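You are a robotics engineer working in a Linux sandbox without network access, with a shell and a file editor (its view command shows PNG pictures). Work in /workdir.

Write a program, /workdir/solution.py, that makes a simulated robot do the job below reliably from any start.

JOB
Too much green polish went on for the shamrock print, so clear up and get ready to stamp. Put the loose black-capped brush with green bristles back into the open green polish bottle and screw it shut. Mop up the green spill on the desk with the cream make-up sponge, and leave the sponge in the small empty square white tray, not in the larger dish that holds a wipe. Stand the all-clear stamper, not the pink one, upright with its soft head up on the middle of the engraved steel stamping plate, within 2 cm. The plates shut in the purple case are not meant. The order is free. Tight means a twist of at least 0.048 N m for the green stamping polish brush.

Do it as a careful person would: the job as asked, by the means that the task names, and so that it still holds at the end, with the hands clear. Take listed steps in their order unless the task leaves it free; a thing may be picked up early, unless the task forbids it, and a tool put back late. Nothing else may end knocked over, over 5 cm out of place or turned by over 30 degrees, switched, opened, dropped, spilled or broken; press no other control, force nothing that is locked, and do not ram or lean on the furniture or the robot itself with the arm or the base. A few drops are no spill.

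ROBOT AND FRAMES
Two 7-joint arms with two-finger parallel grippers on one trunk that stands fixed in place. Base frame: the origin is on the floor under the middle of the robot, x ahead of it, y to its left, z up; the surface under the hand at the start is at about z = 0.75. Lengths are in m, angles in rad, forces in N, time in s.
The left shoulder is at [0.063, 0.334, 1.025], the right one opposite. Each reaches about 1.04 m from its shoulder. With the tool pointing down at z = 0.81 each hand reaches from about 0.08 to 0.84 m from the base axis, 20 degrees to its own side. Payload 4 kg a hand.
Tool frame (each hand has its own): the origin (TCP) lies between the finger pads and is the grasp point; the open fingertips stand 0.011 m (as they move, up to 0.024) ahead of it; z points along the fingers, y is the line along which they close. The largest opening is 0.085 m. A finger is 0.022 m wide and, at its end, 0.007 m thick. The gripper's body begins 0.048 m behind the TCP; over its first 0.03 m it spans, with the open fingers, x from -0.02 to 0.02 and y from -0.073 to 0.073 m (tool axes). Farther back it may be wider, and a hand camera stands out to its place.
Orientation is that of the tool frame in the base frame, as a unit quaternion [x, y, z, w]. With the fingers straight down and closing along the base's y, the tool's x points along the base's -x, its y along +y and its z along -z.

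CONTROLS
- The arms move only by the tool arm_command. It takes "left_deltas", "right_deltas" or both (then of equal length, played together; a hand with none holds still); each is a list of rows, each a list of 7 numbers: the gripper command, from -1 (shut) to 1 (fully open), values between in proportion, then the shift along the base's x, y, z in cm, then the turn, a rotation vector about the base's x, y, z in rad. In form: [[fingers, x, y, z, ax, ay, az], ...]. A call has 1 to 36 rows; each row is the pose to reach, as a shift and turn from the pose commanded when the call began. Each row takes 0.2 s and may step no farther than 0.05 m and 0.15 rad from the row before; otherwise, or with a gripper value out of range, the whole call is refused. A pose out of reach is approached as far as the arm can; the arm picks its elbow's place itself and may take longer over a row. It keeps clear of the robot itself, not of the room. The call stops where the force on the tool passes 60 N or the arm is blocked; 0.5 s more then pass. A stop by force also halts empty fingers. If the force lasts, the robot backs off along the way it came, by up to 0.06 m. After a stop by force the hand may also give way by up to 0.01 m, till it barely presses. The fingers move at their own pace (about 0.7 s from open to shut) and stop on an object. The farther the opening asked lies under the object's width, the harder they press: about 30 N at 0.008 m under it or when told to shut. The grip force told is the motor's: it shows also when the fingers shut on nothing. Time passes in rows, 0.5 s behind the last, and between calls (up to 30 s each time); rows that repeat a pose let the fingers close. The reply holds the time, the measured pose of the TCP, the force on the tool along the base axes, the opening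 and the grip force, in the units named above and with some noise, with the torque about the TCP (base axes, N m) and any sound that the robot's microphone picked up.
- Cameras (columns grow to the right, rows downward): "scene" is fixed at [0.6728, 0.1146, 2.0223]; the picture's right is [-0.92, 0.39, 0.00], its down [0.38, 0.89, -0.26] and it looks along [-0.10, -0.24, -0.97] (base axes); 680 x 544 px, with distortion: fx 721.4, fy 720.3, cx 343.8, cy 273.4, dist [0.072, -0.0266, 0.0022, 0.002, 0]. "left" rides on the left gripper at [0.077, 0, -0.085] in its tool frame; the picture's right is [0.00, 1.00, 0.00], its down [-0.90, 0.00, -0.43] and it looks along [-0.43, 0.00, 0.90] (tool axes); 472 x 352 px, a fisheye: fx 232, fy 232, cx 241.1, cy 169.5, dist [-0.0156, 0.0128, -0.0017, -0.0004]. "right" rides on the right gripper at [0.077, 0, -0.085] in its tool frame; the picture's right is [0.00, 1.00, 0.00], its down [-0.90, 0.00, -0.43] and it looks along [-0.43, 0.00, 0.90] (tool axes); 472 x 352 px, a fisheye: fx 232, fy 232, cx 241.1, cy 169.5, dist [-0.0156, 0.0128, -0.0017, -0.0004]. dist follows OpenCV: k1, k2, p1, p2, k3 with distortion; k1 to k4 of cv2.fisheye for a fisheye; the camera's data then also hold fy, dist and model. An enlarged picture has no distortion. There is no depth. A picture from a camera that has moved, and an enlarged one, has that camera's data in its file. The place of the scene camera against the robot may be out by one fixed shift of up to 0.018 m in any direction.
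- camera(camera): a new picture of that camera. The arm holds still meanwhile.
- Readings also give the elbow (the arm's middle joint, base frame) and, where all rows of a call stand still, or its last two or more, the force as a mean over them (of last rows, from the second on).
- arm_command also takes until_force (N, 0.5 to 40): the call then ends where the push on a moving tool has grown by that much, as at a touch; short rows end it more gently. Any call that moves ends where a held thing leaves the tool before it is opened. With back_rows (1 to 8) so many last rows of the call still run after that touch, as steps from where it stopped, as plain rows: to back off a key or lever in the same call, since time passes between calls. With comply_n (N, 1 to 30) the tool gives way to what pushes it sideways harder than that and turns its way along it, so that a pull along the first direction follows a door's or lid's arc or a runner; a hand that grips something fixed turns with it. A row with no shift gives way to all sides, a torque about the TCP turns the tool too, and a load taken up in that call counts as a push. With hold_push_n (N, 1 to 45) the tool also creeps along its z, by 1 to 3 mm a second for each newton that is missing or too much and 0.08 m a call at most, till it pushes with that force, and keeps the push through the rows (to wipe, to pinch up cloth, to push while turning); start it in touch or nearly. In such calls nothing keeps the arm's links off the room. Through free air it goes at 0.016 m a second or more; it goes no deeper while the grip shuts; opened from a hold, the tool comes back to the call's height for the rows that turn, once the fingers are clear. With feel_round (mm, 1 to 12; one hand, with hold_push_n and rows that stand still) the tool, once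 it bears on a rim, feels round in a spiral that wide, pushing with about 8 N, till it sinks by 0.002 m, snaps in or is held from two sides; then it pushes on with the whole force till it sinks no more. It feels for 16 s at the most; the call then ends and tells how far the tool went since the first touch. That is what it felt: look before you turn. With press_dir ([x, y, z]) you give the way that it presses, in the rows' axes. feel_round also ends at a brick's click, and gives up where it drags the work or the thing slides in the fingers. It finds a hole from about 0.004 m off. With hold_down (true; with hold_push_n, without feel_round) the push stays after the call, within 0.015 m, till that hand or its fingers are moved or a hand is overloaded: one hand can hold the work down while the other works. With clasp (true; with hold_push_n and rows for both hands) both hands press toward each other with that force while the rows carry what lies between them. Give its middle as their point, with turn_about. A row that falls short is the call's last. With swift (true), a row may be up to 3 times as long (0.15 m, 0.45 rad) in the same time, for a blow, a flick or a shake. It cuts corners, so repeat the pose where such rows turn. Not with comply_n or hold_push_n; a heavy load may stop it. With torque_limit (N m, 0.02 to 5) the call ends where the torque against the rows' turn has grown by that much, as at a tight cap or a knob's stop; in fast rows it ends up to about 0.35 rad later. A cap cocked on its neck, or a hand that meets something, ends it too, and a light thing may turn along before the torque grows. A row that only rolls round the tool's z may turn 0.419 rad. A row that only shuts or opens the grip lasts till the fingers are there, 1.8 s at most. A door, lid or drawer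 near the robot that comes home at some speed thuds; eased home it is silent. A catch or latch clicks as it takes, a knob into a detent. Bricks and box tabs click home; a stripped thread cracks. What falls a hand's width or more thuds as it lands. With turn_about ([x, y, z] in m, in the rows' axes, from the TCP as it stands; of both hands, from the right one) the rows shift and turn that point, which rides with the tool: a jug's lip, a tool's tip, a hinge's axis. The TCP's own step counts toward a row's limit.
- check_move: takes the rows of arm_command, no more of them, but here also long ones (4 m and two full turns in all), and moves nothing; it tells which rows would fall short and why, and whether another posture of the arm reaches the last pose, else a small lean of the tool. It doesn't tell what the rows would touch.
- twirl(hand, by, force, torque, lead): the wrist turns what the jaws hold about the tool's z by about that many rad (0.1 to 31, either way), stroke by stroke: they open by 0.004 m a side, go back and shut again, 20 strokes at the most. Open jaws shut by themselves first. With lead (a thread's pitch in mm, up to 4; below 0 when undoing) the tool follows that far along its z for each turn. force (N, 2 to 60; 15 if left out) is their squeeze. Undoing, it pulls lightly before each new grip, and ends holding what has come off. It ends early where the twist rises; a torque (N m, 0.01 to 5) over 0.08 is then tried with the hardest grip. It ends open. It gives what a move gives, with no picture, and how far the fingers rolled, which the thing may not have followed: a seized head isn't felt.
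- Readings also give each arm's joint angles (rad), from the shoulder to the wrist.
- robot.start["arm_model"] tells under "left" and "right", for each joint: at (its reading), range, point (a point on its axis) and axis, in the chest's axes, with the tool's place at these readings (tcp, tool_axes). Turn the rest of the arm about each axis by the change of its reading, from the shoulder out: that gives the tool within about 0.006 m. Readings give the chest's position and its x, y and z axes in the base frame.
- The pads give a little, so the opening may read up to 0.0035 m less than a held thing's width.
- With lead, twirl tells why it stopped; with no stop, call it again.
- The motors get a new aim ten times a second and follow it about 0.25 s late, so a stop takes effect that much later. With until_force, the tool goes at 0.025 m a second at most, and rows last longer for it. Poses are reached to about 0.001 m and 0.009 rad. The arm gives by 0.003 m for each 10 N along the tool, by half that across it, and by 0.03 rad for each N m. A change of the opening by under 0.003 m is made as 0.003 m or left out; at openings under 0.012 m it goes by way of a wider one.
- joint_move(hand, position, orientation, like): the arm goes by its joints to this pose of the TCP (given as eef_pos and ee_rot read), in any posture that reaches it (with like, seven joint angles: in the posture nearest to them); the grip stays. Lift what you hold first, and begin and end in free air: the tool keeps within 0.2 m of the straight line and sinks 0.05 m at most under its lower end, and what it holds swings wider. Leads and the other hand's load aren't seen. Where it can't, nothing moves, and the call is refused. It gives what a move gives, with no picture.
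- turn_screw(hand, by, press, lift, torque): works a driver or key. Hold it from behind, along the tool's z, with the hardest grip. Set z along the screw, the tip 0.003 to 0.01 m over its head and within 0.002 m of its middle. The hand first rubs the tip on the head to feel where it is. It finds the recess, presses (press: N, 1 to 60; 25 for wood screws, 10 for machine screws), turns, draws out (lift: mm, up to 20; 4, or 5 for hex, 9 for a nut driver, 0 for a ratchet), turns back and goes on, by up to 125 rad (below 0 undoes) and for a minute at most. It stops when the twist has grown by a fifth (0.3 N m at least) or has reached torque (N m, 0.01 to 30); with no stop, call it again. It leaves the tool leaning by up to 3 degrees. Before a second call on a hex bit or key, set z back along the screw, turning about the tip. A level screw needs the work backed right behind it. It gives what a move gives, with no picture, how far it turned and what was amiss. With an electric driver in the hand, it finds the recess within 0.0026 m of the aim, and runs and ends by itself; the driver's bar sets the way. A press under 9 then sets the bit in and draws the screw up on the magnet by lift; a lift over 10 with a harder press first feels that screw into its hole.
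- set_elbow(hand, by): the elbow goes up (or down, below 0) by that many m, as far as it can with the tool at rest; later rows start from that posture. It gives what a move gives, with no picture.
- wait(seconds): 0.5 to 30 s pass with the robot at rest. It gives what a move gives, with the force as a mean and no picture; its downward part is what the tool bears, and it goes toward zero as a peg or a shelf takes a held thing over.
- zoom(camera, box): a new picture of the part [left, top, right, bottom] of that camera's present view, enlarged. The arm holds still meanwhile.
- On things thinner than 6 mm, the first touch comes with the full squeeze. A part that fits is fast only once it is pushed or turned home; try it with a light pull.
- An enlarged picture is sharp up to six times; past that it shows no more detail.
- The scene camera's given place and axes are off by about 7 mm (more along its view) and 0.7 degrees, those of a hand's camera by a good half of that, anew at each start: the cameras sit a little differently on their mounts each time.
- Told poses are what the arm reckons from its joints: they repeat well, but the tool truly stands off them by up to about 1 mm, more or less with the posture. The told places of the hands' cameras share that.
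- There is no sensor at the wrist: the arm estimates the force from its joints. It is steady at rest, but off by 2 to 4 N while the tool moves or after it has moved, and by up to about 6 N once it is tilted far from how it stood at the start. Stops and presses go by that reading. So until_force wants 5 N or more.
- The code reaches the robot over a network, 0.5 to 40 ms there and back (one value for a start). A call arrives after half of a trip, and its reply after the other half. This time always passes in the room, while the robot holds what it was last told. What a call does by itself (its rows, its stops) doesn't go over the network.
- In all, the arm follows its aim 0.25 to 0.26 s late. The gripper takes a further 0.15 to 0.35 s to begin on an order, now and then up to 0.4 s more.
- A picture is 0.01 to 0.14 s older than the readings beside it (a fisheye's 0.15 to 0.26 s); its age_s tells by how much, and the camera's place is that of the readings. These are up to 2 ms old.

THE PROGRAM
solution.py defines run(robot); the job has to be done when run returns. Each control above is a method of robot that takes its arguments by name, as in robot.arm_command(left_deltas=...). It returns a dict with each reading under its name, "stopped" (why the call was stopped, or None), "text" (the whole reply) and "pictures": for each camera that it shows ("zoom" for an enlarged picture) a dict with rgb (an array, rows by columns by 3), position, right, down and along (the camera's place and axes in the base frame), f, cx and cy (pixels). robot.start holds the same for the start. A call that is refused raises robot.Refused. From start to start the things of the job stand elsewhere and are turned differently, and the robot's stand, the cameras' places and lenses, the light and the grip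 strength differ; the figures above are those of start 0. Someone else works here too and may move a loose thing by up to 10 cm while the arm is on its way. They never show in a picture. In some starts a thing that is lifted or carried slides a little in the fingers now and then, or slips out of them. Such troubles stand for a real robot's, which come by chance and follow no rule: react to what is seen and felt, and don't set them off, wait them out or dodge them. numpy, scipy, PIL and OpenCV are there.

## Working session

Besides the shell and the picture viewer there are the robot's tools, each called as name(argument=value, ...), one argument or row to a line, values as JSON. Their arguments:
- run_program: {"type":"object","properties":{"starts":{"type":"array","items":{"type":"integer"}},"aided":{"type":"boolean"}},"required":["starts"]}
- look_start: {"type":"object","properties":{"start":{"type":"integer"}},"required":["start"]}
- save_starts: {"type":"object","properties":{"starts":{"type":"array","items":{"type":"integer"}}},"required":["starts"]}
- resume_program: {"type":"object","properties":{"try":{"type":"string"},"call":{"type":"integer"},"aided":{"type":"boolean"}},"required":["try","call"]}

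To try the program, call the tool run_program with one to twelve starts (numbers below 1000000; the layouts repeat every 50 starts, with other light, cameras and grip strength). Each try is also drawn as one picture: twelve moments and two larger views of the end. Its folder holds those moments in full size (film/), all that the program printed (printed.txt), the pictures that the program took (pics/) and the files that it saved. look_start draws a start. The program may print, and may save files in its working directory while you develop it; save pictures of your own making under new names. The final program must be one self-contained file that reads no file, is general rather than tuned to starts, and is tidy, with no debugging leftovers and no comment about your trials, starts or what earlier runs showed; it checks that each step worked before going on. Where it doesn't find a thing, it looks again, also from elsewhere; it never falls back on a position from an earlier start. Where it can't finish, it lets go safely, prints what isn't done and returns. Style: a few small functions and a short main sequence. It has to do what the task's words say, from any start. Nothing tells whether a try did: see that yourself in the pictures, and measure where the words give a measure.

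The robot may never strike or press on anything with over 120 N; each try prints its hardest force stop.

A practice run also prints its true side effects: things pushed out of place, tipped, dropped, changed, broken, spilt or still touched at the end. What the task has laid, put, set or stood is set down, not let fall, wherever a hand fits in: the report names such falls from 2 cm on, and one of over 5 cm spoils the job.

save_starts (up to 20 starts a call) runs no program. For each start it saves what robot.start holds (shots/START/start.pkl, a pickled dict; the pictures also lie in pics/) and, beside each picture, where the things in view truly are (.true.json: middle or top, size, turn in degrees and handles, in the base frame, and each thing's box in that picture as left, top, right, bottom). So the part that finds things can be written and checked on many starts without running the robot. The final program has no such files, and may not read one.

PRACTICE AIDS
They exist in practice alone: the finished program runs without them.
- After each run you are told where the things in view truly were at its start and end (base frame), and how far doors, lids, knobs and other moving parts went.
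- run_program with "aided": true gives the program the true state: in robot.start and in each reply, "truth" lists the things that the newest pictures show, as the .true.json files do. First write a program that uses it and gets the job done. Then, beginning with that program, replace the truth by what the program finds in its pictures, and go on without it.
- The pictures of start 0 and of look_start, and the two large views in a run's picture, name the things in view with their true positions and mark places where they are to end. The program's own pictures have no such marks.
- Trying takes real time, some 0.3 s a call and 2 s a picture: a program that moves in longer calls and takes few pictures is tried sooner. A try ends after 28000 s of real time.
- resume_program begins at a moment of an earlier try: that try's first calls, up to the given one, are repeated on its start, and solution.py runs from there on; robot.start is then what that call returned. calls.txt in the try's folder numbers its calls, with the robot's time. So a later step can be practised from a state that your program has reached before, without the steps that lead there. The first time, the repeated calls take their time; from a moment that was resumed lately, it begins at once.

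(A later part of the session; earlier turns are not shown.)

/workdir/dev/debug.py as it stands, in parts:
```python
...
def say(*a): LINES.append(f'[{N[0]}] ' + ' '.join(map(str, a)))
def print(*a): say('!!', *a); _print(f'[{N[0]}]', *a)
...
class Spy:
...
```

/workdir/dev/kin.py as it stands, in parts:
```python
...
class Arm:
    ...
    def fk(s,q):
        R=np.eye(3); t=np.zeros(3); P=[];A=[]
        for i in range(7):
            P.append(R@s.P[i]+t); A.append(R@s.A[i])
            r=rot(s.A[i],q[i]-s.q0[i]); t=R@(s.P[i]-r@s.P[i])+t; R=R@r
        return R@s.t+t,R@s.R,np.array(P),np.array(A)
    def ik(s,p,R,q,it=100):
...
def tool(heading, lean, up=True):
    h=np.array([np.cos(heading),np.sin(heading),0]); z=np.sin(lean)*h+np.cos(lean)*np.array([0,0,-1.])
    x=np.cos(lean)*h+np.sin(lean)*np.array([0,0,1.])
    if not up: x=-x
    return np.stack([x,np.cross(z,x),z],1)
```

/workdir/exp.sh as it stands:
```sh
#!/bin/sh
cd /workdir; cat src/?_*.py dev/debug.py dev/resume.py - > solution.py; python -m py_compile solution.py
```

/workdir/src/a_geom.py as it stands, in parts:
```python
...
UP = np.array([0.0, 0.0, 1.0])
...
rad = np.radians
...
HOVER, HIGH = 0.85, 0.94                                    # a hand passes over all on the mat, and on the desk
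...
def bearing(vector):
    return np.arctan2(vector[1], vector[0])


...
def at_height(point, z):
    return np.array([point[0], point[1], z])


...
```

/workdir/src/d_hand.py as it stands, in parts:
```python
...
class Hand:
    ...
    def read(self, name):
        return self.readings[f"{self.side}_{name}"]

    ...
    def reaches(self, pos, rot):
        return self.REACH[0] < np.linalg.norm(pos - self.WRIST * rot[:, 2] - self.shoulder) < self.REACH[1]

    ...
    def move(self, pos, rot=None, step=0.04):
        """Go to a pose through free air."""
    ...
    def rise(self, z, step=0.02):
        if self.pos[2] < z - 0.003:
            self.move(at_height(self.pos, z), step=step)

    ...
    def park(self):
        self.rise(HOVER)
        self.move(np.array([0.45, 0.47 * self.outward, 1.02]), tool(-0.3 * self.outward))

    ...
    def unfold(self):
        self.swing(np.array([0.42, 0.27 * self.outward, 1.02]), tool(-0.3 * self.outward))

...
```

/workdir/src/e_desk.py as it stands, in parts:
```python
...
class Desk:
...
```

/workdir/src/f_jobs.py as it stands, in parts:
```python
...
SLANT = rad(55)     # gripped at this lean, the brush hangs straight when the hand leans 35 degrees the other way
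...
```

```bash
cd /workdir; sed -n 28,68p runs/046_start1716/debug.txt | cut -c1-220; sed -n 88,100p runs/046_start1716/debug.txt | cut -c1-220; cat dev/resume.py; ls dev; grep -h "take brush.*lean 55" runs/04*/debug.txt | cut -c1-200
```

```text
[174] close tray [[-1.0, -0.2]]  4.2s
[178] close sponge [[-1.4, -0.6]]  1.1s
[182] close bottle [[-0.5, 0.2]]  2.7s
[186] close plate [[-1.4, 0.4]]  8.5s
[190] close stamper [[-0.1, 0.1]]  0.3s
[194] close brush [[0.2, 0.7]]  1.1s
[199] take brush [ 0.7183 -0.1173  0.7795] heading -135 lean 0 0.0151 34.5 [ 0.3  1.2  0.1  0.7 -0.1  1.3 -2.7]
[202] lower short by -0.3 [-0.2  0.1] [3.7, -0.5, 1.1] [ 0.2  1.3 -0.2  0.6  0.2  1.3 -0.8]
[209] close brush [[-0.2, 0.3]]  1.0s
[214] take brush [ 0.7332 -0.1707  0.7765] heading -30 lean 55 0.0151 34.7 [ 1.   1.2  0.8  1.5  0.8  0.3 -2. ]
[215] !! close_bottle: the robot refused: it found no way there; nothing moved
[217] lower short by 0.0 [-0.1 -0.4] [2.4, 2.7, 1.4] [ 1.   1.2  0.8  1.5  0.8  0.3 -2.1]
[222] joint_move [ 0.1  0.2 -0.   1.8  0.   1.2  0.1] [0.4203, -0.2705, 1.0205] 440.7
[227] close bottle [[-0.4, -0.1]]  2.8s
[231] close plate [[-0.9, -0.1]]  9.2s
[235] close stamper [[-0.1, 0.6]]  0.3s
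[239] close brush [[-0.6, 1.1]]  1.3s
[243] close brush [[-0.4, 0.5]]  1.4s
[248] take brush [ 0.7321 -0.1715  0.7765] heading -30 lean 55 0.0151 34.6 [ 1.1  1.3  1.   1.5  0.1  0.2 -1.5]
[249] !! close_bottle: the robot refused: it found no way there; nothing moved
[251] lower short by -0.1 [-0.4  0.1] [2.7, 0.6, 3.1] [ 1.1  1.3  1.   1.5  0.1  0.2 -1.4]
[256] joint_move [ 0.2  0.2 -0.   1.8  0.   1.2  0.1] [0.4202, -0.2697, 1.0203] 500.6
[261] close bottle [[-0.5, 0.3]]  2.0s
[265] close plate [[-1.4, 0.4]]  7.9s
[269] close stamper [[-0.1, 0.1]]  0.2s
[273] close brush [[-1.5, 0.9]]  1.4s
[277] close brush [[-0.9, 1.0]]  1.3s
[282] take brush [ 0.7317 -0.1719  0.7765] heading -30 lean 55 0.0151 35.1 [ 1.1  1.3  1.   1.5  0.1  0.2 -1.5]
[283] !! close_bottle: the robot refused: it found no way there; nothing moved
[285] lower short by 0.4 [-0.4 -0.2] [2.8, 1.3, 4.1] [ 1.1  1.3  1.   1.5  0.1  0.2 -1.5]
[290] joint_move [ 0.2  0.2 -0.   1.8  0.   1.2  0.1] [0.4201, -0.2693, 1.0202] 559.3
[295] close bottle [[-0.5, 0.2]]  2.7s
[299] close plate [[-0.9, 0.9]]  9.2s
[303] close stamper [[0.4, 0.1]]  0.3s
[307] close brush [[-0.8, 0.3]]  1.4s
[311] close brush [[-1.0, 0.1]]  1.3s
[316] take brush [ 0.7306 -0.1718  0.7765] heading -30 lean 55 0.0151 34.7 [ 1.1  1.3  1.   1.5  0.1  0.2 -1.5]
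[318] ** joint_move stopped (right hand): the held thing left the tool; the commanded pose is now the measured one [] [0.7254, -0.1646, 0.8966]
[318] joint_move [-0.3  0.9 -0.7  1.4  0.2  0.6 -2.6] [0.7254, -0.1646, 0.8966] 610.5
[318] !! close_bottle: the held thing slipped out of the fingers
[323] joint_move [ 0.1  0.2 -0.   1.8  0.   1.2  0.1] [0.42, -0.2697, 1.0201] 623.6
[459] close brush [[-0.9, 0.3]]  2.2s
[464] take brush [ 0.7747 -0.0344  0.7765] heading -31 lean 55 0.0151 34.1 [ 0.9  1.3  0.5  1.   0.7  0.8 -1.8]
[465] !! close_bottle: the robot refused: it found no way there; nothing moved
[467] lower short by 0.5 [0.7 0. ] [3.6, 0.7, 4.0] [ 0.9  1.3  0.5  1.   0.7  0.8 -1.8]
[472] joint_move [ 0.1  0.2 -0.   1.8  0.   1.2  0.1] [0.4199, -0.2693, 1.0202] 863.1
[477] close bottle [[-0.5, 0.0]]  1.5s
[481] close plate [[-1.4, 0.9]]  5.7s
[485] close stamper [[-0.6, 0.6]]  0.2s
[489] close brush [[-0.8, 0.5]]  2.0s
[494] take brush [ 0.7739 -0.0342  0.7765] heading -31 lean 55 0.0151 35.1 [ 1.   1.4  0.8  1.   0.3  0.7 -1.6]
[495] !! close_bottle: the robot refused: it found no way there; nothing moved
[497] lower short by -0.6 [ 0.4 -0.5] [0.6, -1.1, 2.9] [ 1.   1.4  0.8  1.   0.3  0.7 -1.6]
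[502] joint_move [ 0.1  0.2 -0.   1.8 -0.   1.2  0.1] [0.4198, -0.2697, 1.0205] 916.8


# ================= resume harness
def resumed(robot, run, upto, held=None, gap=0.085):
    """A Desk as it stood in an earlier try, from that try's log."""
    import glob
    old = [e for e in pickle.load(open(glob.glob(f'/workdir/runs/{run}/log.pkl')[0], 'rb')) if e[-1] <= upto]
    start = dict(robot.start); start['pictures'] = {s: robot.camera(camera=s)['pictures'][s] for s in ('left', 'right')}
    spy = Spy(robot); spy.start = start
    desk = Desk(spy); N[0] = upto + 2
    shots = [e for e in old if e[0] == 'survey'][-1][2]
    desk.mounts[0], desk.mounts[1] = shots[0][1], shots[-1][1]
    desk.views = [View(p, desk.mounts[int(i >= len(shots) / 2)]) for i, (p, m) in enumerate(shots)]
    for e in old:
        if e[0] == 'find' and e[5]: desk.known[e[1]] = e[5][0].copy()
    TRUTH.update(old[-1][-2])
    desk.held, desk.right.gap = held, gap
    return desk
def run(robot):
    try: experiment(robot)
    except Exception: print(traceback.format_exc())
    finally:
        open('debug.txt', 'w').write('\n'.join(LINES) + '\n')
        pickle.dump(LOG, open('log.pkl', 'wb'))
def both(): return [(TRUTH[n]['centre'], TRUTH[n].get('tilt')) for n in ('bottle', 'brush')]
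base.py
data.py
debug.py
e1.py
e10.py
e11.py
e2.py
e3.py
e4.py
e5.py
e6.py
e7.py
e8.py
e9.py
kin.py
lg.py
look1.py
look2.py
meas.py
mounts.pkl
resume.py
sets.py
surveys.pkl
t1.py
t10.py
t2.py
t20.py
t21.py
t22.py
t23.py
t24.py
t25.py
t26.py
t3.py
t30.py
t31.py
t32.py
t33.py
t34.py
t35.py
t36.py
t37.py
t38.py
t39.py
t4.py
t40.py
t41.py
t5.py
t50.py
t51.py
t52.py
t53.py
t6.py
t7.py
t8.py
t9.py
[196] take brush [ 0.6455 -0.0516  0.7765] heading -30 lean 55 0.0153 21.2 [-1.7 -1.6 -1.7  1.4 -1.   0.7 -0.8]
[191] take brush [ 0.6285 -0.0168  0.7765] heading -30 lean 55 0.0152 31.8 [ 0.9  1.1  0.   1.4  1.3  1.  -2.4]
[202] take brush [ 0.6928 -0.1     0.7765] heading 59 lean 55 0.0151 27.9 [-0.5  1.4 -1.   1.6  0.9  0.1  0.5]
[199] take brush [ 0.7409 -0.2139  0.7765] heading -56 lean 55 0.0153 33.1 [ 0.6  1.2  0.1  1.1  1.1  1.1 -2.2]
[182] take brush [ 0.6496 -0.003   0.7765] heading -30 lean 55 0.0156 33.0 [ 0.8  1.2 -0.2  1.3  1.4  1.1 -2.3]
[196] take brush [ 0.7337 -0.2014  0.7765] heading 30 lean 55 0.0156 24.5 [-0.1  1.  -0.2  1.8  0.6 -0.6 -0. ]
[195] take brush [ 0.6318 -0.069   0.7765] heading -30 lean 55 0.0157 34.0 [ 0.7  1.1 -0.2  1.6  1.5  1.1 -2.5]
[196] take brush [ 0.703  -0.1507  0.7765] heading -30 lean 55 0.0151 41.5 [ 0.5  1.1 -0.1  1.6  1.7  0.9 -2.5]
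[259] take brush [ 0.7509 -0.2086  0.7765] heading -31 lean 55 0.0152 34.4 [ 0.8  1.2  0.6  1.5  1.2  0.3 -2.3]
[204] take brush [ 0.6402 -0.0643  0.7765] heading 0 lean 55 0.0152 26.6 [ 1.4  1.3  1.1  2.   0.4 -0.4 -1.7]
[307] take brush [ 0.6257 -0.075   0.7765] heading 1 lean 55 0.0152 26.3 [ 1.3  1.3  1.   2.   0.2 -0.5 -1.3]
[204] take brush [ 0.6437 -0.0556  0.7765] heading -30 lean 55 0.0157 40.2 [ 1.1  1.1  0.4  1.5  1.   0.7 -2.3]
[217] take brush [ 0.597  -0.0508  0.7765] heading -30 lean 55 0.0152 34.3 [ 1.2  1.1  0.5  1.6  0.9  0.6 -2.3]
[441] take brush [ 0.679  -0.1492  0.7765] heading -0 lean 55 0.0151 43.8 [ 1.   1.1  0.8  2.   0.  -0.6 -0.9]
[197] take brush [ 0.6822 -0.0676  0.7765] heading -30 lean 55 0.0153 32.7 [ 1.   1.2  0.5  1.4  1.   0.6 -2.2]
[213] take brush [ 0.6987 -0.1594  0.7765] heading -30 lean 55 0.0158 39.8 [ 1.1  1.2  0.8  1.6  0.9  0.3 -2.2]
[267] take brush [ 0.6458 -0.1013  0.7765] heading -30 lean 55 0.0152 42.6 [ 0.8  1.1  0.1  1.6  1.4  0.8 -2.5]
[199] take brush [ 0.5979 -0.0008  0.7765] heading -30 lean 55 0.0156 26.6 [ 1.1  1.1  0.3  1.4  1.   0.9 -2.3]
[220] take brush [ 0.6786 -0.1496  0.7765] heading 0 lean 55 0.0151 43.9 [ 1.   1.1  0.8  2.   0.1 -0.6 -0.9]
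[209] take brush [ 0.6841 -0.1709  0.7765] heading -30 lean 55 0.0152 43.0 [ 1.1  1.2  0.9  1.7  0.9  0.2 -2.2]
[205] take brush [ 0.6434 -0.0529  0.7765] heading -31 lean 55 0.0151 30.5 [ 1.   1.1  0.3  1.5  1.1  0.7 -2.3]
[205] take brush [ 0.649  -0.0535  0.7765] heading -29 lean 55 0.0151 29.9 [ 1.1  1.1  0.4  1.5  1.   0.7 -2.3]
[214] take brush [ 0.7332 -0.1707  0.7765] heading -30 lean 55 0.0151 34.7 [ 1.   1.2  0.8  1.5  0.8  0.3 -2. ]
[248] take brush [ 0.7321 -0.1715  0.7765] heading -30 lean 55 0.0151 34.6 [ 1.1  1.3  1.   1.5  0.1  0.2 -1.5]
[282] take brush [ 0.7317 -0.1719  0.7765] heading -30 lean 55 0.0151 35.1 [ 1.1  1.3  1.   1.5  0.1  0.2 -1.5]
[316] take brush [ 0.7306 -0.1718  0.7765] heading -30 lean 55 0.0151 34.7 [ 1.1  1.3  1.   1.5  0.1  0.2 -1.5]
[464] take brush [ 0.7747 -0.0344  0.7765] heading -31 lean 55 0.0151 34.1 [ 0.9  1.3  0.5  1.   0.7  0.8 -1.8]
[494] take brush [ 0.7739 -0.0342  0.7765] heading -31 lean 55 0.0151 35.1 [ 1.   1.4  0.8  1.   0.3  0.7 -1.6]
[528] take brush [ 0.7737 -0.0352  0.7765] heading -32 lean 55 0.0151 35.1 [ 1.   1.4  0.8  0.9  0.2  0.7 -1.6]
[562] take brush [ 0.7743 -0.0357  0.7765] heading -32 lean 55 0.0151 34.8 [ 1.   1.4  0.8  0.9  0.2  0.7 -1.6]
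[209] take brush [ 0.6818 -0.0678  0.7765] heading -30 lean 55 0.0156 35.3 [ 1.   1.2  0.5  1.4  0.9  0.6 -2.2]
[205] take brush [ 0.6426 -0.054   0.7765] heading -30 lean 55 0.0156 34.7 [ 1.1  1.1  0.4  1.5  1.   0.7 -2.3]
```

```bash
cd /workdir; cat dev/kin.py; cat sum.py; sed -n 69,89p runs/046_start1716/debug.txt | cut -c1-200
```

```text
import numpy as np,pickle
from scipy.spatial.transform import Rotation as Rot
np.set_printoptions(precision=3,suppress=True,linewidth=200)
st=pickle.load(open('/workdir/shots/0/start.pkl','rb'))
CH=np.array([0,0,1.0248])
def rot(a,t):
    K=np.array([[0,-a[2],a[1]],[a[2],0,-a[0]],[-a[1],a[0],0]]); return np.eye(3)+np.sin(t)*K+(1-np.cos(t))*K@K
class Arm:
    def __init__(s,h):
        m=st['arm_model'][h]; s.q0=np.array(m['at']); s.P=np.array(m['point'])+CH; s.A=np.array(m['axis']); s.A/=np.linalg.norm(s.A,axis=1)[:,None]
        s.t=np.array(m['tcp'])+CH; s.R=np.array(m['tool_axes']).T; s.lim=np.array(m['range'])
    def fk(s,q):
        R=np.eye(3); t=np.zeros(3); P=[];A=[]
        for i in range(7):
            P.append(R@s.P[i]+t); A.append(R@s.A[i])
            r=rot(s.A[i],q[i]-s.q0[i]); t=R@(s.P[i]-r@s.P[i])+t; R=R@r
        return R@s.t+t,R@s.R,np.array(P),np.array(A)
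    def ik(s,p,R,q,it=100):
        q=np.array(q,float)
        for _ in range(it):
            t,Q,P,A=s.fk(q); e=np.r_[p-t,0.3*Rot.from_matrix(R@Q.T).as_rotvec()]
            if np.linalg.norm(e)<1e-4: break
            J=np.r_[np.cross(A,t-P).T,0.3*A.T]
            d=J.T@np.linalg.solve(J@J.T+1e-4*np.eye(6),e); d*=min(1,0.3/np.abs(d).max())
            q=np.clip(q+d,s.lim[:,0]+0.02,s.lim[:,1]-0.02)
        return q,np.linalg.norm(e)
def tool(heading, lean, up=True):
    h=np.array([np.cos(heading),np.sin(heading),0]); z=np.sin(lean)*h+np.cos(lean)*np.array([0,0,-1.])
    x=np.cos(lean)*h+np.sin(lean)*np.array([0,0,1.])
    if not up: x=-x
    return np.stack([x,np.cross(z,x),z],1)
import sys,glob,re,pickle,numpy as np
for d in sorted(glob.glob(f'/workdir/runs/{sys.argv[1]}_*'),key=lambda d:int(d.split('start')[-1])):
    L=open(d+'/debug.txt').read().split('\n'); g=lambda p:[m for l in L for m in re.findall(p,l)]
    print(d.split('/')[-1],'marks',[int(float(x)) for x in g(r'marks mm2 (\S+)')],'felt',g(r'felt (\S+)'),'strokez',g(r'stroke end \[\S+ \S+ 0\.(\d+)\]'),'sees',len(g('see off')),'cover',min([float(x) for m in g(r'cover \[(\S+), (\S+)\]') for x in m] or [0]),'takes',' '.join(f'{a[:2]}{b}' for a,b in g(r'take (\w+) .* lean (\d+)')),'grip',g(r'take b\w+ .* lean \d+ \S+ (\S+)')[:1])
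    for l in L:
        m=re.search(r'(close|survey) (\w+) (\[.*?\]\]|\[\])',l)
        if m:
            e=eval(m.group(3)); lim=3 if m.group(1)=='close' else 40
            if not e or np.hypot(*e[0])>lim or (m.group(1)=='close' and len(e)>1): print('    ',l[:130])
        elif '**' in l or '!!' in l: print('    ',l[:170])
[328] close plate [[-1.4, 0.4]]  9.0s
[332] close stamper [[-0.1, 0.1]]  0.3s
[337] take stamper [ 0.6239 -0.2499  0.784 ] heading 108 lean 0 0.032 34.9 [-0.1  0.9 -0.4  1.4  0.4  0.9  1.5]
[341] lower short by 0.6 [0.4 0.7] [3.2, 0.4, 1.3] [ 0.2  1.2 -0.4  0.7  0.4  1.3  1.4]
[348] close plate [[-0.9, 0.4]]  8.4s
[352] close stamper [[-1.1, 0.6]]  0.3s
[356] close tray [[-1.0, 0.3]]  4.2s
[360] close sponge [[-1.3, -0.8]]  0.8s
[364] close bottle [[-0.8, 0.1]]  1.7s
[368] close plate [[-0.9, -0.1]]  7.6s
[372] close stamper [[-0.6, 0.6]]  0.2s
[376] close brush []  0.0s
[380] close brush []  0.0s
[385] close brush []  0.0s
[435] survey brush [[9.0, 3.2]]  4.8s
[440] close brush [[-0.8, 0.1]]  1.2s
[444] close brush [[-1.7, 0.4]]  1.1s
[449] take brush [ 0.8382 -0.0501  0.7821] heading 11 lean 25 0.0155 34.5 [ 0.3  1.3 -0.3  0.6  0.4  0.9 -0.4]
[452] lower short by -0.2 [ 1.1 -0.3] [3.3, -0.6, 1.0] [ 0.5  1.3  0.   0.6  0.4  1.1 -1.2]
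[459] close brush [[-0.9, 0.3]]  2.2s
[464] take brush [ 0.7747 -0.0344  0.7765] heading -31 lean 55 0.0151 34.1 [ 0.9  1.3  0.5  1.   0.7  0.8 -1.8]
```

```bash
cd /workdir/dev; cat > t60.py <<'E'
from kin import *
a=Arm('right'); print(a.lim.T)
r=np.radians
def path(q0,q1):
    P=np.array([a.fk(q0+t*(q1-q0))[0] for t in np.linspace(0,1,21)])
    line=P[0]+np.linspace(0,1,21)[:,None]*(P[-1]-P[0])
    return round((min(P[0,2],P[-1,2])-P[:,2].min())*1000), round(np.linalg.norm(P-line,axis=1).max()*1000), P[:,2].min().round(3)
cases=[((0.7332,-0.1707),-30,[1,1.2,.8,1.5,.8,.3,-2.]),((0.7321,-0.1715),-30,[1.1,1.3,1,1.5,.1,.2,-1.5]),((0.7747,-.0344),-31,[.9,1.3,.5,1,.7,.8,-1.8]),
((0.6987,-0.1594),-30,[1.1,1.2,.8,1.6,.9,.3,-2.2]),((0.6437,-0.0556),-30,[1.1,1.1,.4,1.5,1,.7,-2.3]),((0.679,-0.1492),0,[1,1.1,.8,2,0,-.6,-.9]),((0.6402,-0.0643),0,[1.4,1.3,1.1,2,.4,-.4,-1.7]),((0.6928,-0.1),59,[-.5,1.4,-1,1.6,.9,.1,.5])]
for xy,h,q in cases:
    q,e=a.ik(np.r_[xy,0.7765],tool(r(h),r(55)),q)
    for z in np.linspace(0.7765,0.91,8): q,e=a.ik(np.r_[xy,z],tool(r(h),r(55)),q)
    print(xy,h,q)
    for way in (-140,175):
      for tgt in ([*xy,0.91],[*xy,0.96],[0.6,-0.15,0.91],[0.55,-0.15,0.95]):
        roll=(r(way)-0.5+np.pi)%(2*np.pi)-np.pi
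        q1,e=a.ik(np.array(tgt),tool(r(way),r(-35)),[0,.5,-.3,1.5,0,.8,roll])
        print('   ',way,tgt,q1,round(e,4),path(q,q1))
E
python t60.py
```

```text
[[-3.054 -2.199 -3.054  0.035 -3.054 -2.042 -3.054]
 [ 3.054  2.199  3.054  2.531  3.054  2.042  3.054]]
(0.7332, -0.1707) -30 [ 0.94   0.917  0.674  1.529  0.788  0.467 -1.794]
    -140 [0.7332, -0.1707, 0.91] [-0.185  0.784 -0.479  1.43  -0.017  0.471 -2.509] 0.0 (103, 109, np.float64(0.807))
    -140 [0.7332, -0.1707, 0.96] [-0.179  0.717 -0.473  1.367 -0.039  0.59  -2.523] 0.0 (77, 105, np.float64(0.833))
    -140 [0.6, -0.15, 0.91] [-0.222  0.56  -0.544  1.9   -0.066  0.206 -2.556] 0.0 (102, 111, np.float64(0.808))
    -140 [0.55, -0.15, 0.95] [-0.287  0.4   -0.614  2.002 -0.155  0.256 -2.528] 0.0 (82, 107, np.float64(0.828))
    175 [0.7332, -0.1707, 0.91] [0.378 0.698 0.07  1.496 0.482 0.428 2.329] 0.0 (30, 32, np.float64(0.88))
    175 [0.7332, -0.1707, 0.96] [ 0.334  0.636 -0.004  1.432  0.468  0.556  2.383] 0.0001 (14, 36, np.float64(0.896))
    175 [0.6, -0.15, 0.91] [0.711 0.502 0.307 1.912 0.658 0.276 1.981] 0.0001 (14, 18, np.float64(0.896))
    175 [0.55, -0.15, 0.95] [0.718 0.344 0.21  1.995 0.759 0.401 1.87 ] 0.0001 (1, 17, np.float64(0.909))
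(0.7321, -0.1715) -30 [ 1.078  1.024  0.97   1.541  0.197  0.363 -1.33 ]
    -140 [0.7321, -0.1715, 0.91] [-0.188  0.782 -0.481  1.434 -0.018  0.469 -2.507] 0.0 (132, 138, np.float64(0.778))
    -140 [0.7321, -0.1715, 0.96] [-0.182  0.715 -0.474  1.372 -0.04   0.588 -2.521] 0.0 (109, 136, np.float64(0.801))
    -140 [0.6, -0.15, 0.91] [-0.222  0.56  -0.544  1.9   -0.066  0.206 -2.556] 0.0 (128, 139, np.float64(0.782))
    -140 [0.55, -0.15, 0.95] [-0.287  0.4   -0.614  2.002 -0.155  0.256 -2.528] 0.0 (108, 137, np.float64(0.802))
    175 [0.7321, -0.1715, 0.91] [0.378 0.696 0.071 1.501 0.483 0.425 2.329] 0.0 (52, 55, np.float64(0.858))
    175 [0.7321, -0.1715, 0.96] [ 0.334  0.633 -0.003  1.437  0.468  0.553  2.383] 0.0001 (39, 63, np.float64(0.871))
    175 [0.6, -0.15, 0.91] [0.711 0.502 0.307 1.912 0.658 0.276 1.981] 0.0001 (27, 36, np.float64(0.883))
    175 [0.55, -0.15, 0.95] [0.718 0.344 0.21  1.995 0.759 0.401 1.87 ] 0.0001 (17, 40, np.float64(0.893))
(0.7747, -0.0344) -31 [ 0.876  1.101  0.443  0.947  0.665  0.913 -1.631]
    -140 [0.7747, -0.0344, 0.91] [ 0.136  0.904 -0.364  1.127  0.093  0.571 -2.79 ] 0.0 (75, 78, np.float64(0.835))
    -140 [0.7747, -0.0344, 0.96] [ 0.14   0.854 -0.367  1.058  0.083  0.687 -2.798] 0.0 (50, 76, np.float64(0.86))
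    -140 [0.6, -0.15, 0.91] [-0.222  0.56  -0.544  1.9   -0.066  0.206 -2.556] 0.0 (90, 103, np.float64(0.82))
    -140 [0.55, -0.15, 0.95] [-0.287  0.4   -0.614  2.002 -0.155  0.256 -2.528] 0.0 (68, 99, np.float64(0.842))
    175 [0.7747, -0.0344, 0.91] [0.54  0.905 0.039 1.06  0.474 0.716 2.243] 0.0 (18, 20, np.float64(0.892))
    175 [0.7747, -0.0344, 0.96] [ 0.52   0.86  -0.006  0.987  0.468  0.83   2.294] 0.0 (3, 21, np.float64(0.907))
    175 [0.6, -0.15, 0.91] [0.711 0.502 0.307 1.912 0.658 0.276 1.981] 0.0001 (0, 33, np.float64(0.91))
    175 [0.55, -0.15, 0.95] [0.718 0.344 0.21  1.995 0.759 0.401 1.87 ] 0.0001 (0, 38, np.float64(0.91))
(0.6987, -0.1594) -30 [ 1.003  0.877  0.658  1.617  0.883  0.49  -1.917]
    -140 [0.6987, -0.1594, 0.91] [-0.184  0.722 -0.489  1.561 -0.021  0.393 -2.536] 0.0 (103, 110, np.float64(0.807))
    -140 [0.6987, -0.1594, 0.96] [-0.18   0.65  -0.484  1.499 -0.05   0.518 -2.544] 0.0 (78, 107, np.float64(0.832))
    -140 [0.6, -0.15, 0.91] [-0.222  0.56  -0.544  1.9   -0.066  0.206 -2.556] 0.0 (104, 112, np.float64(0.806))
    -140 [0.55, -0.15, 0.95] [-0.287  0.4   -0.614  2.002 -0.155  0.256 -2.528] 0.0 (84, 109, np.float64(0.826))
    175 [0.6987, -0.1594, 0.91] [0.458 0.645 0.123 1.607 0.519 0.386 2.241] 0.0 (28, 30, np.float64(0.882))
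    175 [0.6987, -0.1594, 0.96] [0.401 0.576 0.032 1.542 0.505 0.521 2.299] 0.0 (12, 34, np.float64(0.898))
    175 [0.6, -0.15, 0.91] [0.711 0.502 0.307 1.912 0.658 0.276 1.981] 0.0001 (16, 20, np.float64(0.894))
    175 [0.55, -0.15, 0.95] [0.718 0.344 0.21  1.995 0.759 0.401 1.87 ] 0.0001 (2, 19, np.float64(0.908))
(0.6437, -0.0556) -30 [ 1.044  0.863  0.37   1.499  0.963  0.829 -2.038]
    -140 [0.6437, -0.0556, 0.91] [ 0.102  0.642 -0.371  1.677  0.057  0.276 -2.832] 0.0001 (82, 90, np.float64(0.828))
    -140 [0.6437, -0.0556, 0.96] [ 0.09   0.57  -0.389  1.614  0.037  0.408 -2.833] 0.0 (58, 86, np.float64(0.852))
    -140 [0.6, -0.15, 0.91] [-0.222  0.56  -0.544  1.9   -0.066  0.206 -2.556] 0.0 (96, 105, np.float64(0.814))
    -140 [0.55, -0.15, 0.95] [-0.287  0.4   -0.614  2.002 -0.155  0.256 -2.528] 0.0 (75, 101, np.float64(0.835))
    175 [0.6437, -0.0556, 0.91] [0.737 0.65  0.192 1.603 0.589 0.486 1.974] 0.0001 (17, 19, np.float64(0.893))
    175 [0.6437, -0.0556, 0.96] [0.675 0.579 0.092 1.538 0.584 0.621 2.034] 0.0 (2, 20, np.float64(0.908))
    175 [0.6, -0.15, 0.91] [0.711 0.502 0.307 1.912 0.658 0.276 1.981] 0.0001 (15, 18, np.float64(0.895))
    175 [0.55, -0.15, 0.95] [0.718 0.344 0.21  1.995 0.759 0.401 1.87 ] 0.0001 (0, 16, np.float64(0.91))
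(0.679, -0.1492) 0 [ 1.016  0.785  0.84   2.003  0.195 -0.337 -0.826]
    -140 [0.679, -0.1492, 0.91] [-0.17   0.688 -0.489  1.63  -0.021  0.35  -2.562] 0.0001 (89, 92, np.float64(0.821))
    -140 [0.679, -0.1492, 0.96] [-0.169  0.613 -0.487  1.568 -0.052  0.478 -2.568] 0.0 (66, 92, np.float64(0.844))
    -140 [0.6, -0.15, 0.91] [-0.222  0.56  -0.544  1.9   -0.066  0.206 -2.556] 0.0 (85, 91, np.float64(0.825))
    -140 [0.55, -0.15, 0.95] [-0.287  0.4   -0.614  2.002 -0.155  0.256 -2.528] 0.0 (65, 91, np.float64(0.845))
    175 [0.679, -0.1492, 0.91] [0.516 0.62  0.156 1.66  0.544 0.372 2.18 ] 0.0 (35, 37, np.float64(0.875))
    175 [0.679, -0.1492, 0.96] [0.451 0.548 0.055 1.596 0.53  0.511 2.24 ] 0.0 (25, 47, np.float64(0.885))
    175 [0.6, -0.15, 0.91] [0.711 0.502 0.307 1.912 0.658 0.276 1.981] 0.0001 (29, 31, np.float64(0.881))
    175 [0.55, -0.15, 0.95] [0.718 0.344 0.21  1.995 0.759 0.401 1.87 ] 0.0001 (23, 43, np.float64(0.887))
(0.6402, -0.0643) 0 [ 1.371  0.948  1.118  1.962  0.701 -0.24  -1.603]
    -140 [0.6402, -0.0643, 0.91] [ 0.077  0.633 -0.384  1.698  0.048  0.267 -2.81 ] 0.0001 (107, 115, np.float64(0.803))
    -140 [0.6402, -0.0643, 0.96] [ 0.064  0.56  -0.402  1.636  0.026  0.401 -2.811] 0.0 (85, 118, np.float64(0.825))
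    -140 [0.6, -0.15, 0.91] [-0.222  0.56  -0.544  1.9   -0.066  0.206 -2.556] 0.0 (123, 137, np.float64(0.787))
    -140 [0.55, -0.15, 0.95] [-0.287  0.4   -0.614  2.002 -0.155  0.256 -2.528] 0.0 (102, 139, np.float64(0.808))
    175 [0.6402, -0.0643, 0.91] [0.734 0.636 0.2   1.632 0.594 0.467 1.974] 0.0001 (41, 44, np.float64(0.869))
    175 [0.6402, -0.0643, 0.96] [0.668 0.563 0.096 1.567 0.589 0.604 2.034] 0.0 (30, 54, np.float64(0.88))
    175 [0.6, -0.15, 0.91] [0.711 0.502 0.307 1.912 0.658 0.276 1.981] 0.0001 (36, 41, np.float64(0.874))
    175 [0.55, -0.15, 0.95] [0.718 0.344 0.21  1.995 0.759 0.401 1.87 ] 0.0001 (29, 50, np.float64(0.881))
(0.6928, -0.1) 59 [-0.584  1.188 -1.22   1.619  0.797  0.293  0.446]
    -140 [0.6928, -0.1, 0.91] [-0.029  0.717 -0.427  1.546  0.026  0.368 -2.687] 0.0 (51, 55, np.float64(0.859))
    -140 [0.6928, -0.1, 0.96] [-0.03   0.648 -0.43   1.484  0.003  0.493 -2.692] 0.0 (36, 59, np.float64(0.874))
    -140 [0.6, -0.15, 0.91] [-0.222  0.56  -0.544  1.9   -0.066  0.206 -2.556] 0.0 (30, 46, np.float64(0.88))
    -140 [0.55, -0.15, 0.95] [-0.287  0.4   -0.614  2.002 -0.155  0.256 -2.528] 0.0 (6, 40, np.float64(0.904))
    175 [0.6928, -0.1, 0.91] [0.573 0.683 0.135 1.531 0.541 0.467 2.134] 0.0 (129, 137, np.float64(0.781))
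    175 [0.6928, -0.1, 0.96] [0.523 0.617 0.052 1.466 0.529 0.597 2.194] 0.0 (102, 130, np.float64(0.808))
    175 [0.6, -0.15, 0.91] [0.711 0.502 0.307 1.912 0.658 0.276 1.981] 0.0001 (136, 155, np.float64(0.774))
    175 [0.55, -0.15, 0.95] [0.718 0.344 0.21  1.995 0.759 0.401 1.87 ] 0.0001 (108, 145, np.float64(0.802))
```

```bash
cd /workdir; ls runs | tail -50 | tr '\n' ' '; grep -n -A22 "^def insert_brush" /tmp/src_040/f_jobs.py; grep -H '!!' runs/03[5-9]*/debug.txt runs/04[0-4]*/debug.txt | cut -c1-190; grep -H "lower short" runs/03[5-9]*/debug.txt runs/040*/debug.txt | awk -F'[][]' '{print $1, $2, $(NF-1)}' | grep -v "^$" | awk '{print}' | grep -E -- "-2\.[0-9] *$|2\.[0-9] *$" | cut -c6-120 | head -40
```

```text
035_start28 035_start37 035_start9 036_start9 037_start117 037_start168 037_start219 037_start270 037_start321 037_start372 037_start424 037_start475 037_start526 037_start66 038_start66 039_start117 039_start168 039_start219 039_start270 039_start321 039_start372 039_start424 039_start475 039_start526 040_start577 040_start629 040_start680 040_start731 040_start782 040_start833 040_start884 040_start935 041_start577 042_start475 043_start1038 043_start1089 043_start1100 043_start1151 043_start1202 043_start1253 043_start1305 043_start986 044_start577 045_start1151 046_start11 046_start1577 046_start1689 046_start1716 046_start1822 046_start1934 178:def insert_brush(desk):
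179-    hand = desk.right
180-    tip, axis = take_brush(desk)
181-    mouth = at_height(desk.known["bottle"], MAT + MOUTH)
182-    rot, watch = insertion_poses(desk, mouth, tip)
183-    hand.rise(HOVER + 0.015)
184-    hand.move(mouth + 0.028 * UP - rot @ tip, rot, step=0.015)
185-    desk.left.move(watch[0] + 0.1 * UP, watch[1])
186-    desk.left.move(*watch)
187-    tip = dip_brush(desk, mouth, tip, axis)
188-    for _ in range(3):      # the cap may rest on the neck's rim; from here on the bottle would cling to it
189-        if (hand.pos + hand.rot @ tip)[2] > TIP_SEATED + 0.0015:
190-            hand.play([STILL] * 3, hold_push_n=6, feel_round=4, press_dir=[0, 0, -1])
191-    desk.release(0.036)
192-    del desk.known["brush"]
193-    desk.left.move(watch[0] + 0.1 * UP)
194-    desk.left.park()
195-
196-
197-def shift_upright(desk, name, goal, z, width):
198-    """Move a round thing upright to `goal`, with the TCP at z above its foot."""
199-    start = desk.known[name]
200-    ends = [at_height(point, desk.floor(point) + z) for point in (start, goal)]
runs/035_start12/debug.txt:[187] !! close_bottle: the held thing slipped out of the fingers
runs/035_start37/debug.txt:[109] !! mop_spill: the held thing slipped out of the fingers
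runs/037_start117/debug.txt:[30] !! get_bearings: the left hand can't reach [ 0.7  -0.08  0.89]
runs/037_start117/debug.txt:[62] !! get_bearings: the left hand can't reach [ 0.7  -0.08  0.89]
runs/037_start117/debug.txt:[94] !! get_bearings: the left hand can't reach [ 0.7  -0.08  0.89]
runs/037_start117/debug.txt:[126] !! get_bearings: the left hand can't reach [ 0.7  -0.08  0.89]
runs/037_start117/debug.txt:[126] !! Nothing is done: the desk couldn't be looked over.
runs/037_start168/debug.txt:[30] !! get_bearings: the left hand can't reach [ 0.7  -0.08  0.89]
runs/037_start168/debug.txt:[62] !! get_bearings: the left hand can't reach [ 0.7  -0.08  0.89]
runs/037_start168/debug.txt:[94] !! get_bearings: the left hand can't reach [ 0.7  -0.08  0.89]
runs/037_start168/debug.txt:[126] !! get_bearings: the left hand can't reach [ 0.7  -0.08  0.89]
runs/037_start168/debug.txt:[126] !! Nothing is done: the desk couldn't be looked over.
runs/037_start219/debug.txt:[30] !! get_bearings: the left hand can't reach [ 0.7  -0.08  0.89]
runs/037_start219/debug.txt:[62] !! get_bearings: the left hand can't reach [ 0.7  -0.08  0.89]
runs/037_start219/debug.txt:[94] !! get_bearings: the left hand can't reach [ 0.7  -0.08  0.89]
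runs/037_start219/debug.txt:[126] !! get_bearings: the left hand can't reach [ 0.7  -0.08  0.89]
runs/037_start219/debug.txt:[126] !! Nothing is done: the desk couldn't be looked over.
runs/037_start270/debug.txt:[30] !! get_bearings: the left hand can't reach [ 0.7  -0.08  0.89]
runs/037_start270/debug.txt:[62] !! get_bearings: the left hand can't reach [ 0.7  -0.08  0.89]
runs/037_start270/debug.txt:[94] !! get_bearings: the left hand can't reach [ 0.7  -0.08  0.89]
runs/037_start270/debug.txt:[126] !! get_bearings: the left hand can't reach [ 0.7  -0.08  0.89]
runs/037_start270/debug.txt:[126] !! Nothing is done: the desk couldn't be looked over.
runs/037_start321/debug.txt:[30] !! get_bearings: the left hand can't reach [ 0.7  -0.08  0.89]
runs/037_start321/debug.txt:[62] !! get_bearings: the left hand can't reach [ 0.7  -0.08  0.89]
runs/037_start321/debug.txt:[94] !! get_bearings: the left hand can't reach [ 0.7  -0.08  0.89]
runs/037_start321/debug.txt:[126] !! get_bearings: the left hand can't reach [ 0.7  -0.08  0.89]
runs/037_start321/debug.txt:[126] !! Nothing is done: the desk couldn't be looked over.
runs/037_start372/debug.txt:[30] !! get_bearings: the left hand can't reach [ 0.7  -0.08  0.89]
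runs/037_start372/debug.txt:[62] !! get_bearings: the left hand can't reach [ 0.7  -0.08  0.89]
runs/037_start372/debug.txt:[94] !! get_bearings: the left hand can't reach [ 0.7  -0.08  0.89]
runs/037_start372/debug.txt:[126] !! get_bearings: the left hand can't reach [ 0.7  -0.08  0.89]
runs/037_start372/debug.txt:[126] !! Nothing is done: the desk couldn't be looked over.
runs/037_start424/debug.txt:[30] !! get_bearings: the left hand can't reach [ 0.7  -0.08  0.89]
runs/037_start424/debug.txt:[62] !! get_bearings: the left hand can't reach [ 0.7  -0.08  0.89]
runs/037_start424/debug.txt:[94] !! get_bearings: the left hand can't reach [ 0.7  -0.08  0.89]
runs/037_start424/debug.txt:[126] !! get_bearings: the left hand can't reach [ 0.7  -0.08  0.89]
runs/037_start424/debug.txt:[126] !! Nothing is done: the desk couldn't be looked over.
runs/037_start475/debug.txt:[30] !! get_bearings: the left hand can't reach [ 0.7  -0.08  0.89]
runs/037_start475/debug.txt:[62] !! get_bearings: the left hand can't reach [ 0.7  -0.08  0.89]
runs/037_start475/debug.txt:[94] !! get_bearings: the left hand can't reach [ 0.7  -0.08  0.89]
runs/037_start475/debug.txt:[126] !! get_bearings: the left hand can't reach [ 0.7  -0.08  0.89]
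runs/037_start475/debug.txt:[126] !! Nothing is done: the desk couldn't be looked over.
runs/037_start526/debug.txt:[30] !! get_bearings: the left hand can't reach [ 0.7  -0.08  0.89]
runs/037_start526/debug.txt:[62] !! get_bearings: the left hand can't reach [ 0.7  -0.08  0.89]
runs/037_start526/debug.txt:[94] !! get_bearings: the left hand can't reach [ 0.7  -0.08  0.89]
runs/037_start526/debug.txt:[126] !! get_bearings: the left hand can't reach [ 0.7  -0.08  0.89]
runs/037_start526/debug.txt:[126] !! Nothing is done: the desk couldn't be looked over.
runs/037_start66/debug.txt:[30] !! get_bearings: the left hand can't reach [ 0.7  -0.08  0.89]
runs/037_start66/debug.txt:[62] !! get_bearings: the left hand can't reach [ 0.7  -0.08  0.89]
runs/037_start66/debug.txt:[94] !! get_bearings: the left hand can't reach [ 0.7  -0.08  0.89]
runs/037_start66/debug.txt:[126] !! get_bearings: the left hand can't reach [ 0.7  -0.08  0.89]
runs/037_start66/debug.txt:[126] !! Nothing is done: the desk couldn't be looked over.
runs/039_start372/debug.txt:[113] !! mop_spill: the held thing slipped out of the fingers
runs/039_start424/debug.txt:[208] !! close_bottle: the held thing slipped out of the fingers
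runs/043_start1038/debug.txt:[206] !! close_bottle: the held thing slipped out of the fingers
runs/043_start1151/debug.txt:[170] !! mop_spill: the sponge can't be found
runs/043_start1151/debug.txt:[248] !! mop_spill: the sponge can't be found
runs/043_start1151/debug.txt:[326] !! mop_spill: the sponge can't be found
runs/043_start1151/debug.txt:[404] !! mop_spill: the sponge can't be found
runs/043_start1151/debug.txt:[635] !! mop_spill: the sponge can't be found
runs/043_start1151/debug.txt:[713] !! mop_spill: the sponge can't be found
runs/043_start1151/debug.txt:[795] !! mop_spill: the sponge can't be found
runs/043_start1151/debug.txt:[873] !! mop_spill: the sponge can't be found
runs/043_start1151/debug.txt:[887] !! Not done: mopping up and leaving the sponge in the tray (the sponge can't be found).
035_start10/debug.txt: 198  0.2  0.8 -0.3  1.8 -0.2 -0.1 -2.6
035_start11/debug.txt: 197  0.2  0.8 -0.3  1.8 -0.2 -0.2 -2.6
035_start12/debug.txt: 232 -0.5  0.8 -0.7  2.3  0.2 -0.3 -2.5
035_start13/debug.txt: 210  0.2  0.9 -0.3  1.7 -0.3 -0.1 -2.6
035_start13/debug.txt: 215  0.2  0.9 -0.4  1.7 -0.3 -0.1 -2.5
035_start13/debug.txt: 220  0.2  0.9 -0.3  1.7 -0.3 -0.1 -2.5
035_start13/debug.txt: 228  0.2  0.9 -0.4  1.7 -0.3 -0.1 -2.5
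035_start28/debug.txt: 198 -0.1  1.2 -0.5  1.   0.   0.5 -2.5
035_start37/debug.txt: 230 -0.4  0.9 -0.7  2.  -0.4 -0.2 -2.1
035_start9/debug.txt: 198  0.1  0.8 -0.4  2.1 -0.1 -0.3 -2.6
038_start66/debug.txt: 207  0.1  0.8 -0.3  1.9 -0.  -0.1 -2.7
039_start117/debug.txt: 208 -0.4  0.8 -0.6  1.8  0.2  0.1 -2.6
039_start270/debug.txt: 212 -0.2  0.8 -0.5  1.9  0.1  0.  -2.6
039_start321/debug.txt: 213 -0.2  0.9 -0.5  1.6  0.2  0.2 -2.6
039_start372/debug.txt: 229 -0.3  1.1 -0.7  1.3  0.4  0.4 -2.7
039_start526/debug.txt: 201 -0.1  0.8 -0.4  2.   0.  -0.1 -2.6
040_start629/debug.txt: 203 -0.4  1.  -0.6  1.5  0.3  0.3 -2.6
040_start731/debug.txt: 210  0.1  0.8 -0.3  1.7 -0.   0.1 -2.6
040_start782/debug.txt: 193 -0.2  0.7 -0.5  2.1  0.1 -0.2 -2.7
040_start884/debug.txt: 206 -0.3  1.  -0.6  1.6  0.2  0.2 -2.6
040_start935/debug.txt: 210  0.2  0.8 -0.3  1.8 -0.1 -0.  -2.7
```

```bash
cd /workdir; for d in runs/035* runs/038* runs/039* runs/040*; do echo -n "$(basename $d) "; grep -A30 "take brush.*lean 55" $d/debug.txt | grep -m1 "take brush" | awk -F'[][]' '{printf "%s | %s | ", $4, $(NF-1)}'; grep -A30 "take brush.*lean 55" $d/debug.txt | grep -m1 "lower short" | awk -F'[][]' '{print $(NF-1)}'; done; cat runs/041_start577/debug.txt | cut -c1-200 | head -20
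```

```text
035_start10  0.6158 -0.1229  0.7765 |  0.7  1.  -0.2  1.7  1.6  1.1 -2.7 |  0.2  0.8 -0.3  1.8 -0.2 -0.1 -2.6
035_start11  0.6826 -0.1726  0.7765 |  0.7  1.   0.2  1.7  1.6  0.7 -2.6 |  0.2  0.8 -0.3  1.8 -0.2 -0.2 -2.6
035_start12  0.565  -0.089   0.7765 |  1.3  1.1  0.7  1.8  0.9  0.5 -2.4 | -0.5  0.8 -0.7  2.3  0.2 -0.3 -2.5
035_start13  0.6396 -0.0674  0.7765 |  1.4  1.4  1.2  2.   0.5 -0.5 -1.8 |  0.2  0.9 -0.3  1.7 -0.3 -0.1 -2.6
035_start14  0.7566 -0.2115  0.7765 | -0.7  1.5 -1.2  1.3  0.5  0.5  1.1 | -0.5  1.1 -1.   2.  -0.8 -0.4 -1.5
035_start28  0.6628 -0.0327  0.7765 |  1.   1.1  0.3  1.4  1.1  0.8 -2.3 | -0.1  1.2 -0.5  1.   0.   0.5 -2.5
035_start37  0.6953 -0.22    0.7765 |  0.7  1.1  0.6  2.   0.1 -0.7 -0.7 | -0.4  0.9 -0.7  2.  -0.4 -0.2 -2.1
035_start9 0.6591 0.0238 0.7765 |  0.9  1.2  0.1  1.1  1.1  1.  -2.2 |  0.1  0.8 -0.4  2.1 -0.1 -0.3 -2.6
038_start66  0.7344 -0.1762  0.7765 |  0.8  1.1  0.4  1.5  1.4  0.5 -2.4 |  0.1  0.8 -0.3  1.9 -0.  -0.1 -2.7
039_start117  0.6919 -0.0505  0.7765 |  0.8  1.1  0.1  1.3  1.3  0.9 -2.3 | -0.4  0.8 -0.6  1.8  0.2  0.1 -2.6
039_start168  0.6962 -0.1297  0.7765 |  0.2  1.  -0.   1.9  0.4 -0.7 -0.1 |  0.2  0.8 -0.2  1.7 -0.9  0.1 -1.9
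039_start219  0.7237 -0.133   0.7765 | -2.1 -1.7 -1.4  0.9 -0.9  1.2 -1.3 | -2.4 -1.1 -1.9  2.  -1.8  1.3 -1.1
039_start270  0.6297 -0.0197  0.7765 |  0.8  1.1 -0.2  1.4  1.4  1.1 -2.4 | -0.2  0.8 -0.5  1.9  0.1  0.  -2.6
039_start321  0.647  -0.001   0.7765 |  0.8  1.2 -0.1  1.3  1.3  1.1 -2.3 | -0.2  0.9 -0.5  1.6  0.2  0.2 -2.6
039_start372  0.6862 -0.0691  0.7765 |  0.7  1.1 -0.1  1.4  1.4  1.  -2.4 | -0.3  1.1 -0.7  1.3  0.4  0.4 -2.7
039_start424  0.616  -0.1978  0.7765 |  0.   0.9 -0.   2.2  0.5 -1.   0.  | -0.2  1.1 -0.9  1.3  0.9  1.2 -0.3
039_start475  0.6281 -0.1185  0.7765 |  0.6  1.  -0.2  1.7  1.7  1.1 -2.6 | -0.6  1.9 -2.3  1.5  2.   1.6 -3. 
039_start526  0.6595 -0.036   0.7765 |  0.8  1.1 -0.1  1.4  1.4  1.  -2.4 | -0.1  0.8 -0.4  2.   0.  -0.1 -2.6
040_start577  0.6455 -0.0516  0.7765 | -1.7 -1.6 -1.7  1.4 -1.   0.7 -0.8 | -2.4 -1.  -2.1  1.9 -1.8  1.1 -1.2
040_start629  0.6285 -0.0168  0.7765 |  0.9  1.1  0.   1.4  1.3  1.  -2.4 | -0.4  1.  -0.6  1.5  0.3  0.3 -2.6
040_start680  0.6928 -0.1     0.7765 | -0.5  1.4 -1.   1.6  0.9  0.1  0.5 |  0.4  0.8 -0.2  1.7 -1.   0.  -1.9
040_start731  0.7409 -0.2139  0.7765 |  0.6  1.2  0.1  1.1  1.1  1.1 -2.2 |  0.1  0.8 -0.3  1.7 -0.   0.1 -2.6
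040_start782  0.6496 -0.003   0.7765 |  0.8  1.2 -0.2  1.3  1.4  1.1 -2.3 | -0.2  0.7 -0.5  2.1  0.1 -0.2 -2.7
040_start833  0.7337 -0.2014  0.7765 | -0.1  1.  -0.2  1.8  0.6 -0.6 -0.  | -0.   0.8 -0.4  1.8 -0.8  0.  -1.8
040_start884  0.6318 -0.069   0.7765 |  0.7  1.1 -0.2  1.6  1.5  1.1 -2.5 | -0.3  1.  -0.6  1.6  0.2  0.2 -2.6
040_start935  0.703  -0.1507  0.7765 |  0.5  1.1 -0.1  1.6  1.7  0.9 -2.5 |  0.2  0.8 -0.3  1.8 -0.1 -0.  -2.7
[4] [ 0.34 -0.44  1.05] [-0.6  0.  -0.2  1.8 -0.   1.3  0.7]
[6] [ 0.34 -0.44  1.05] [-0.6  0.  -0.2  1.8 -0.   1.3  0.7]
[31] [ 0.4  -0.42  0.95] [-0.5  0.2 -0.2  1.9  0.1  1.   0.2]
[33] [ 0.28 -0.42  0.95] [-0.5  0.1 -0.2  2.1  0.1  1.1  0.3]
[35] [ 0.28 -0.25  0.95] [-0.1  0.1 -0.4  2.1 -0.   1.1 -0.3]
[37] [ 0.38 -0.25  0.95] [-0.1  0.2 -0.4  2.   0.1  1.  -0.3]
[39] [ 0.48 -0.25  0.95] [-0.1  0.4 -0.4  1.7  0.2  1.1 -0.4]
[41] [ 0.58 -0.25  0.95] [-0.1  0.6 -0.4  1.3  0.2  1.2 -0.3]
[43] [ 0.68 -0.25  0.95] [-0.   0.7 -0.3  1.2  0.3  1.1 -0.3]
[45] [ 0.8  -0.25  0.95] [ 0.   0.8 -0.3  1.1  0.4  0.8 -0.4]
[47] [ 0.62 -0.19  0.92] [ 0.3  0.7  0.   1.2 -0.   1.2 -1.8]
[50] [ 0.66 -0.22  0.89] [-0.1  0.9 -0.7  1.1  0.6  1.3  1.1]
[52] [ 0.62 -0.22  0.89] [-0.2  1.  -1.   1.2  0.8  1.3  2.3]
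[54] [ 0.34 -0.44  1.05] [-0.9  0.  -0.6  1.8  0.   1.3  0.7]
[54] mounts [[0.5, -2.1, -3.8, 1.4, -1.2, 2.2], [1.4, -2.5, -2.8, -4.0, 4.2, -1.5]] 15.6s
[54] survey plate [[-1.6, 0.2], [231.2, -53.8], [-126.4, 39.8]]  22.9s
[55] [ 0.34 -0.44  1.05] [-0.9  0.  -0.6  1.8  0.   1.3  0.7]
[56] [ 0.65 -0.14  0.94] [ 0.1  0.9 -0.6  0.9  0.5  1.4 -0.2]
[58] [ 0.7  -0.12  0.94] [ 0.1  1.  -0.6  0.7  0.5  1.4 -0.2]
[59] close plate [[-0.6, -0.8]]  8.2s
```

```bash
cd /workdir; ./exp.sh <<'E'
def experiment(robot):
    desk = Desk(Spy(robot)); hand = desk.right
    for h in (desk.left, hand): h.unfold(); h.park()
    rng = np.random.default_rng(1)
    q = lambda: np.round(hand.read('joint angles'), 1)
    for i in range(26):
        heading = rad([-30, 0, 30, -55, 60, -30][i % 6])
        while True:
            p = np.array([rng.uniform(0.56, 0.80), rng.uniform(-0.25, 0.03), 0.7765])
            m = np.array([rng.uniform(0.56, 0.82), rng.uniform(-0.28, 0.03), 0.86])
            way = rad([-140, -140, -140, 175, -120][i % 5]); rot = tool(way, SLANT - np.pi / 2)
            if hand.reaches(p, tool(heading, SLANT)) and hand.reaches(m, rot) and hand.reaches(m - 0.05 * UP, rot): break
        try:
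            hand.unfold()
            hand.move(at_height(p, HOVER), tool(bearing(p - hand.shoulder), 0.2))
            hand.move(at_height(p, HOVER), tool(heading, SLANT)); q0 = q()
            hand.rise(HOVER + 0.015)
            hand.move(hand.pos, tool(heading, rad(20))); q1 = q()
            hand.move(m, rot, step=0.015); q2 = q()
            say('case', i, p[:2].round(2), round(np.degrees(heading)), m[:2].round(2), round(np.degrees(way)), q0, q1, q2)
        except Trouble as e:
            say('case', i, p[:2].round(2), round(np.degrees(heading)), m[:2].round(2), round(np.degrees(way)), 'TROUBLE', e, q())
E
```

```text
(no output)
```

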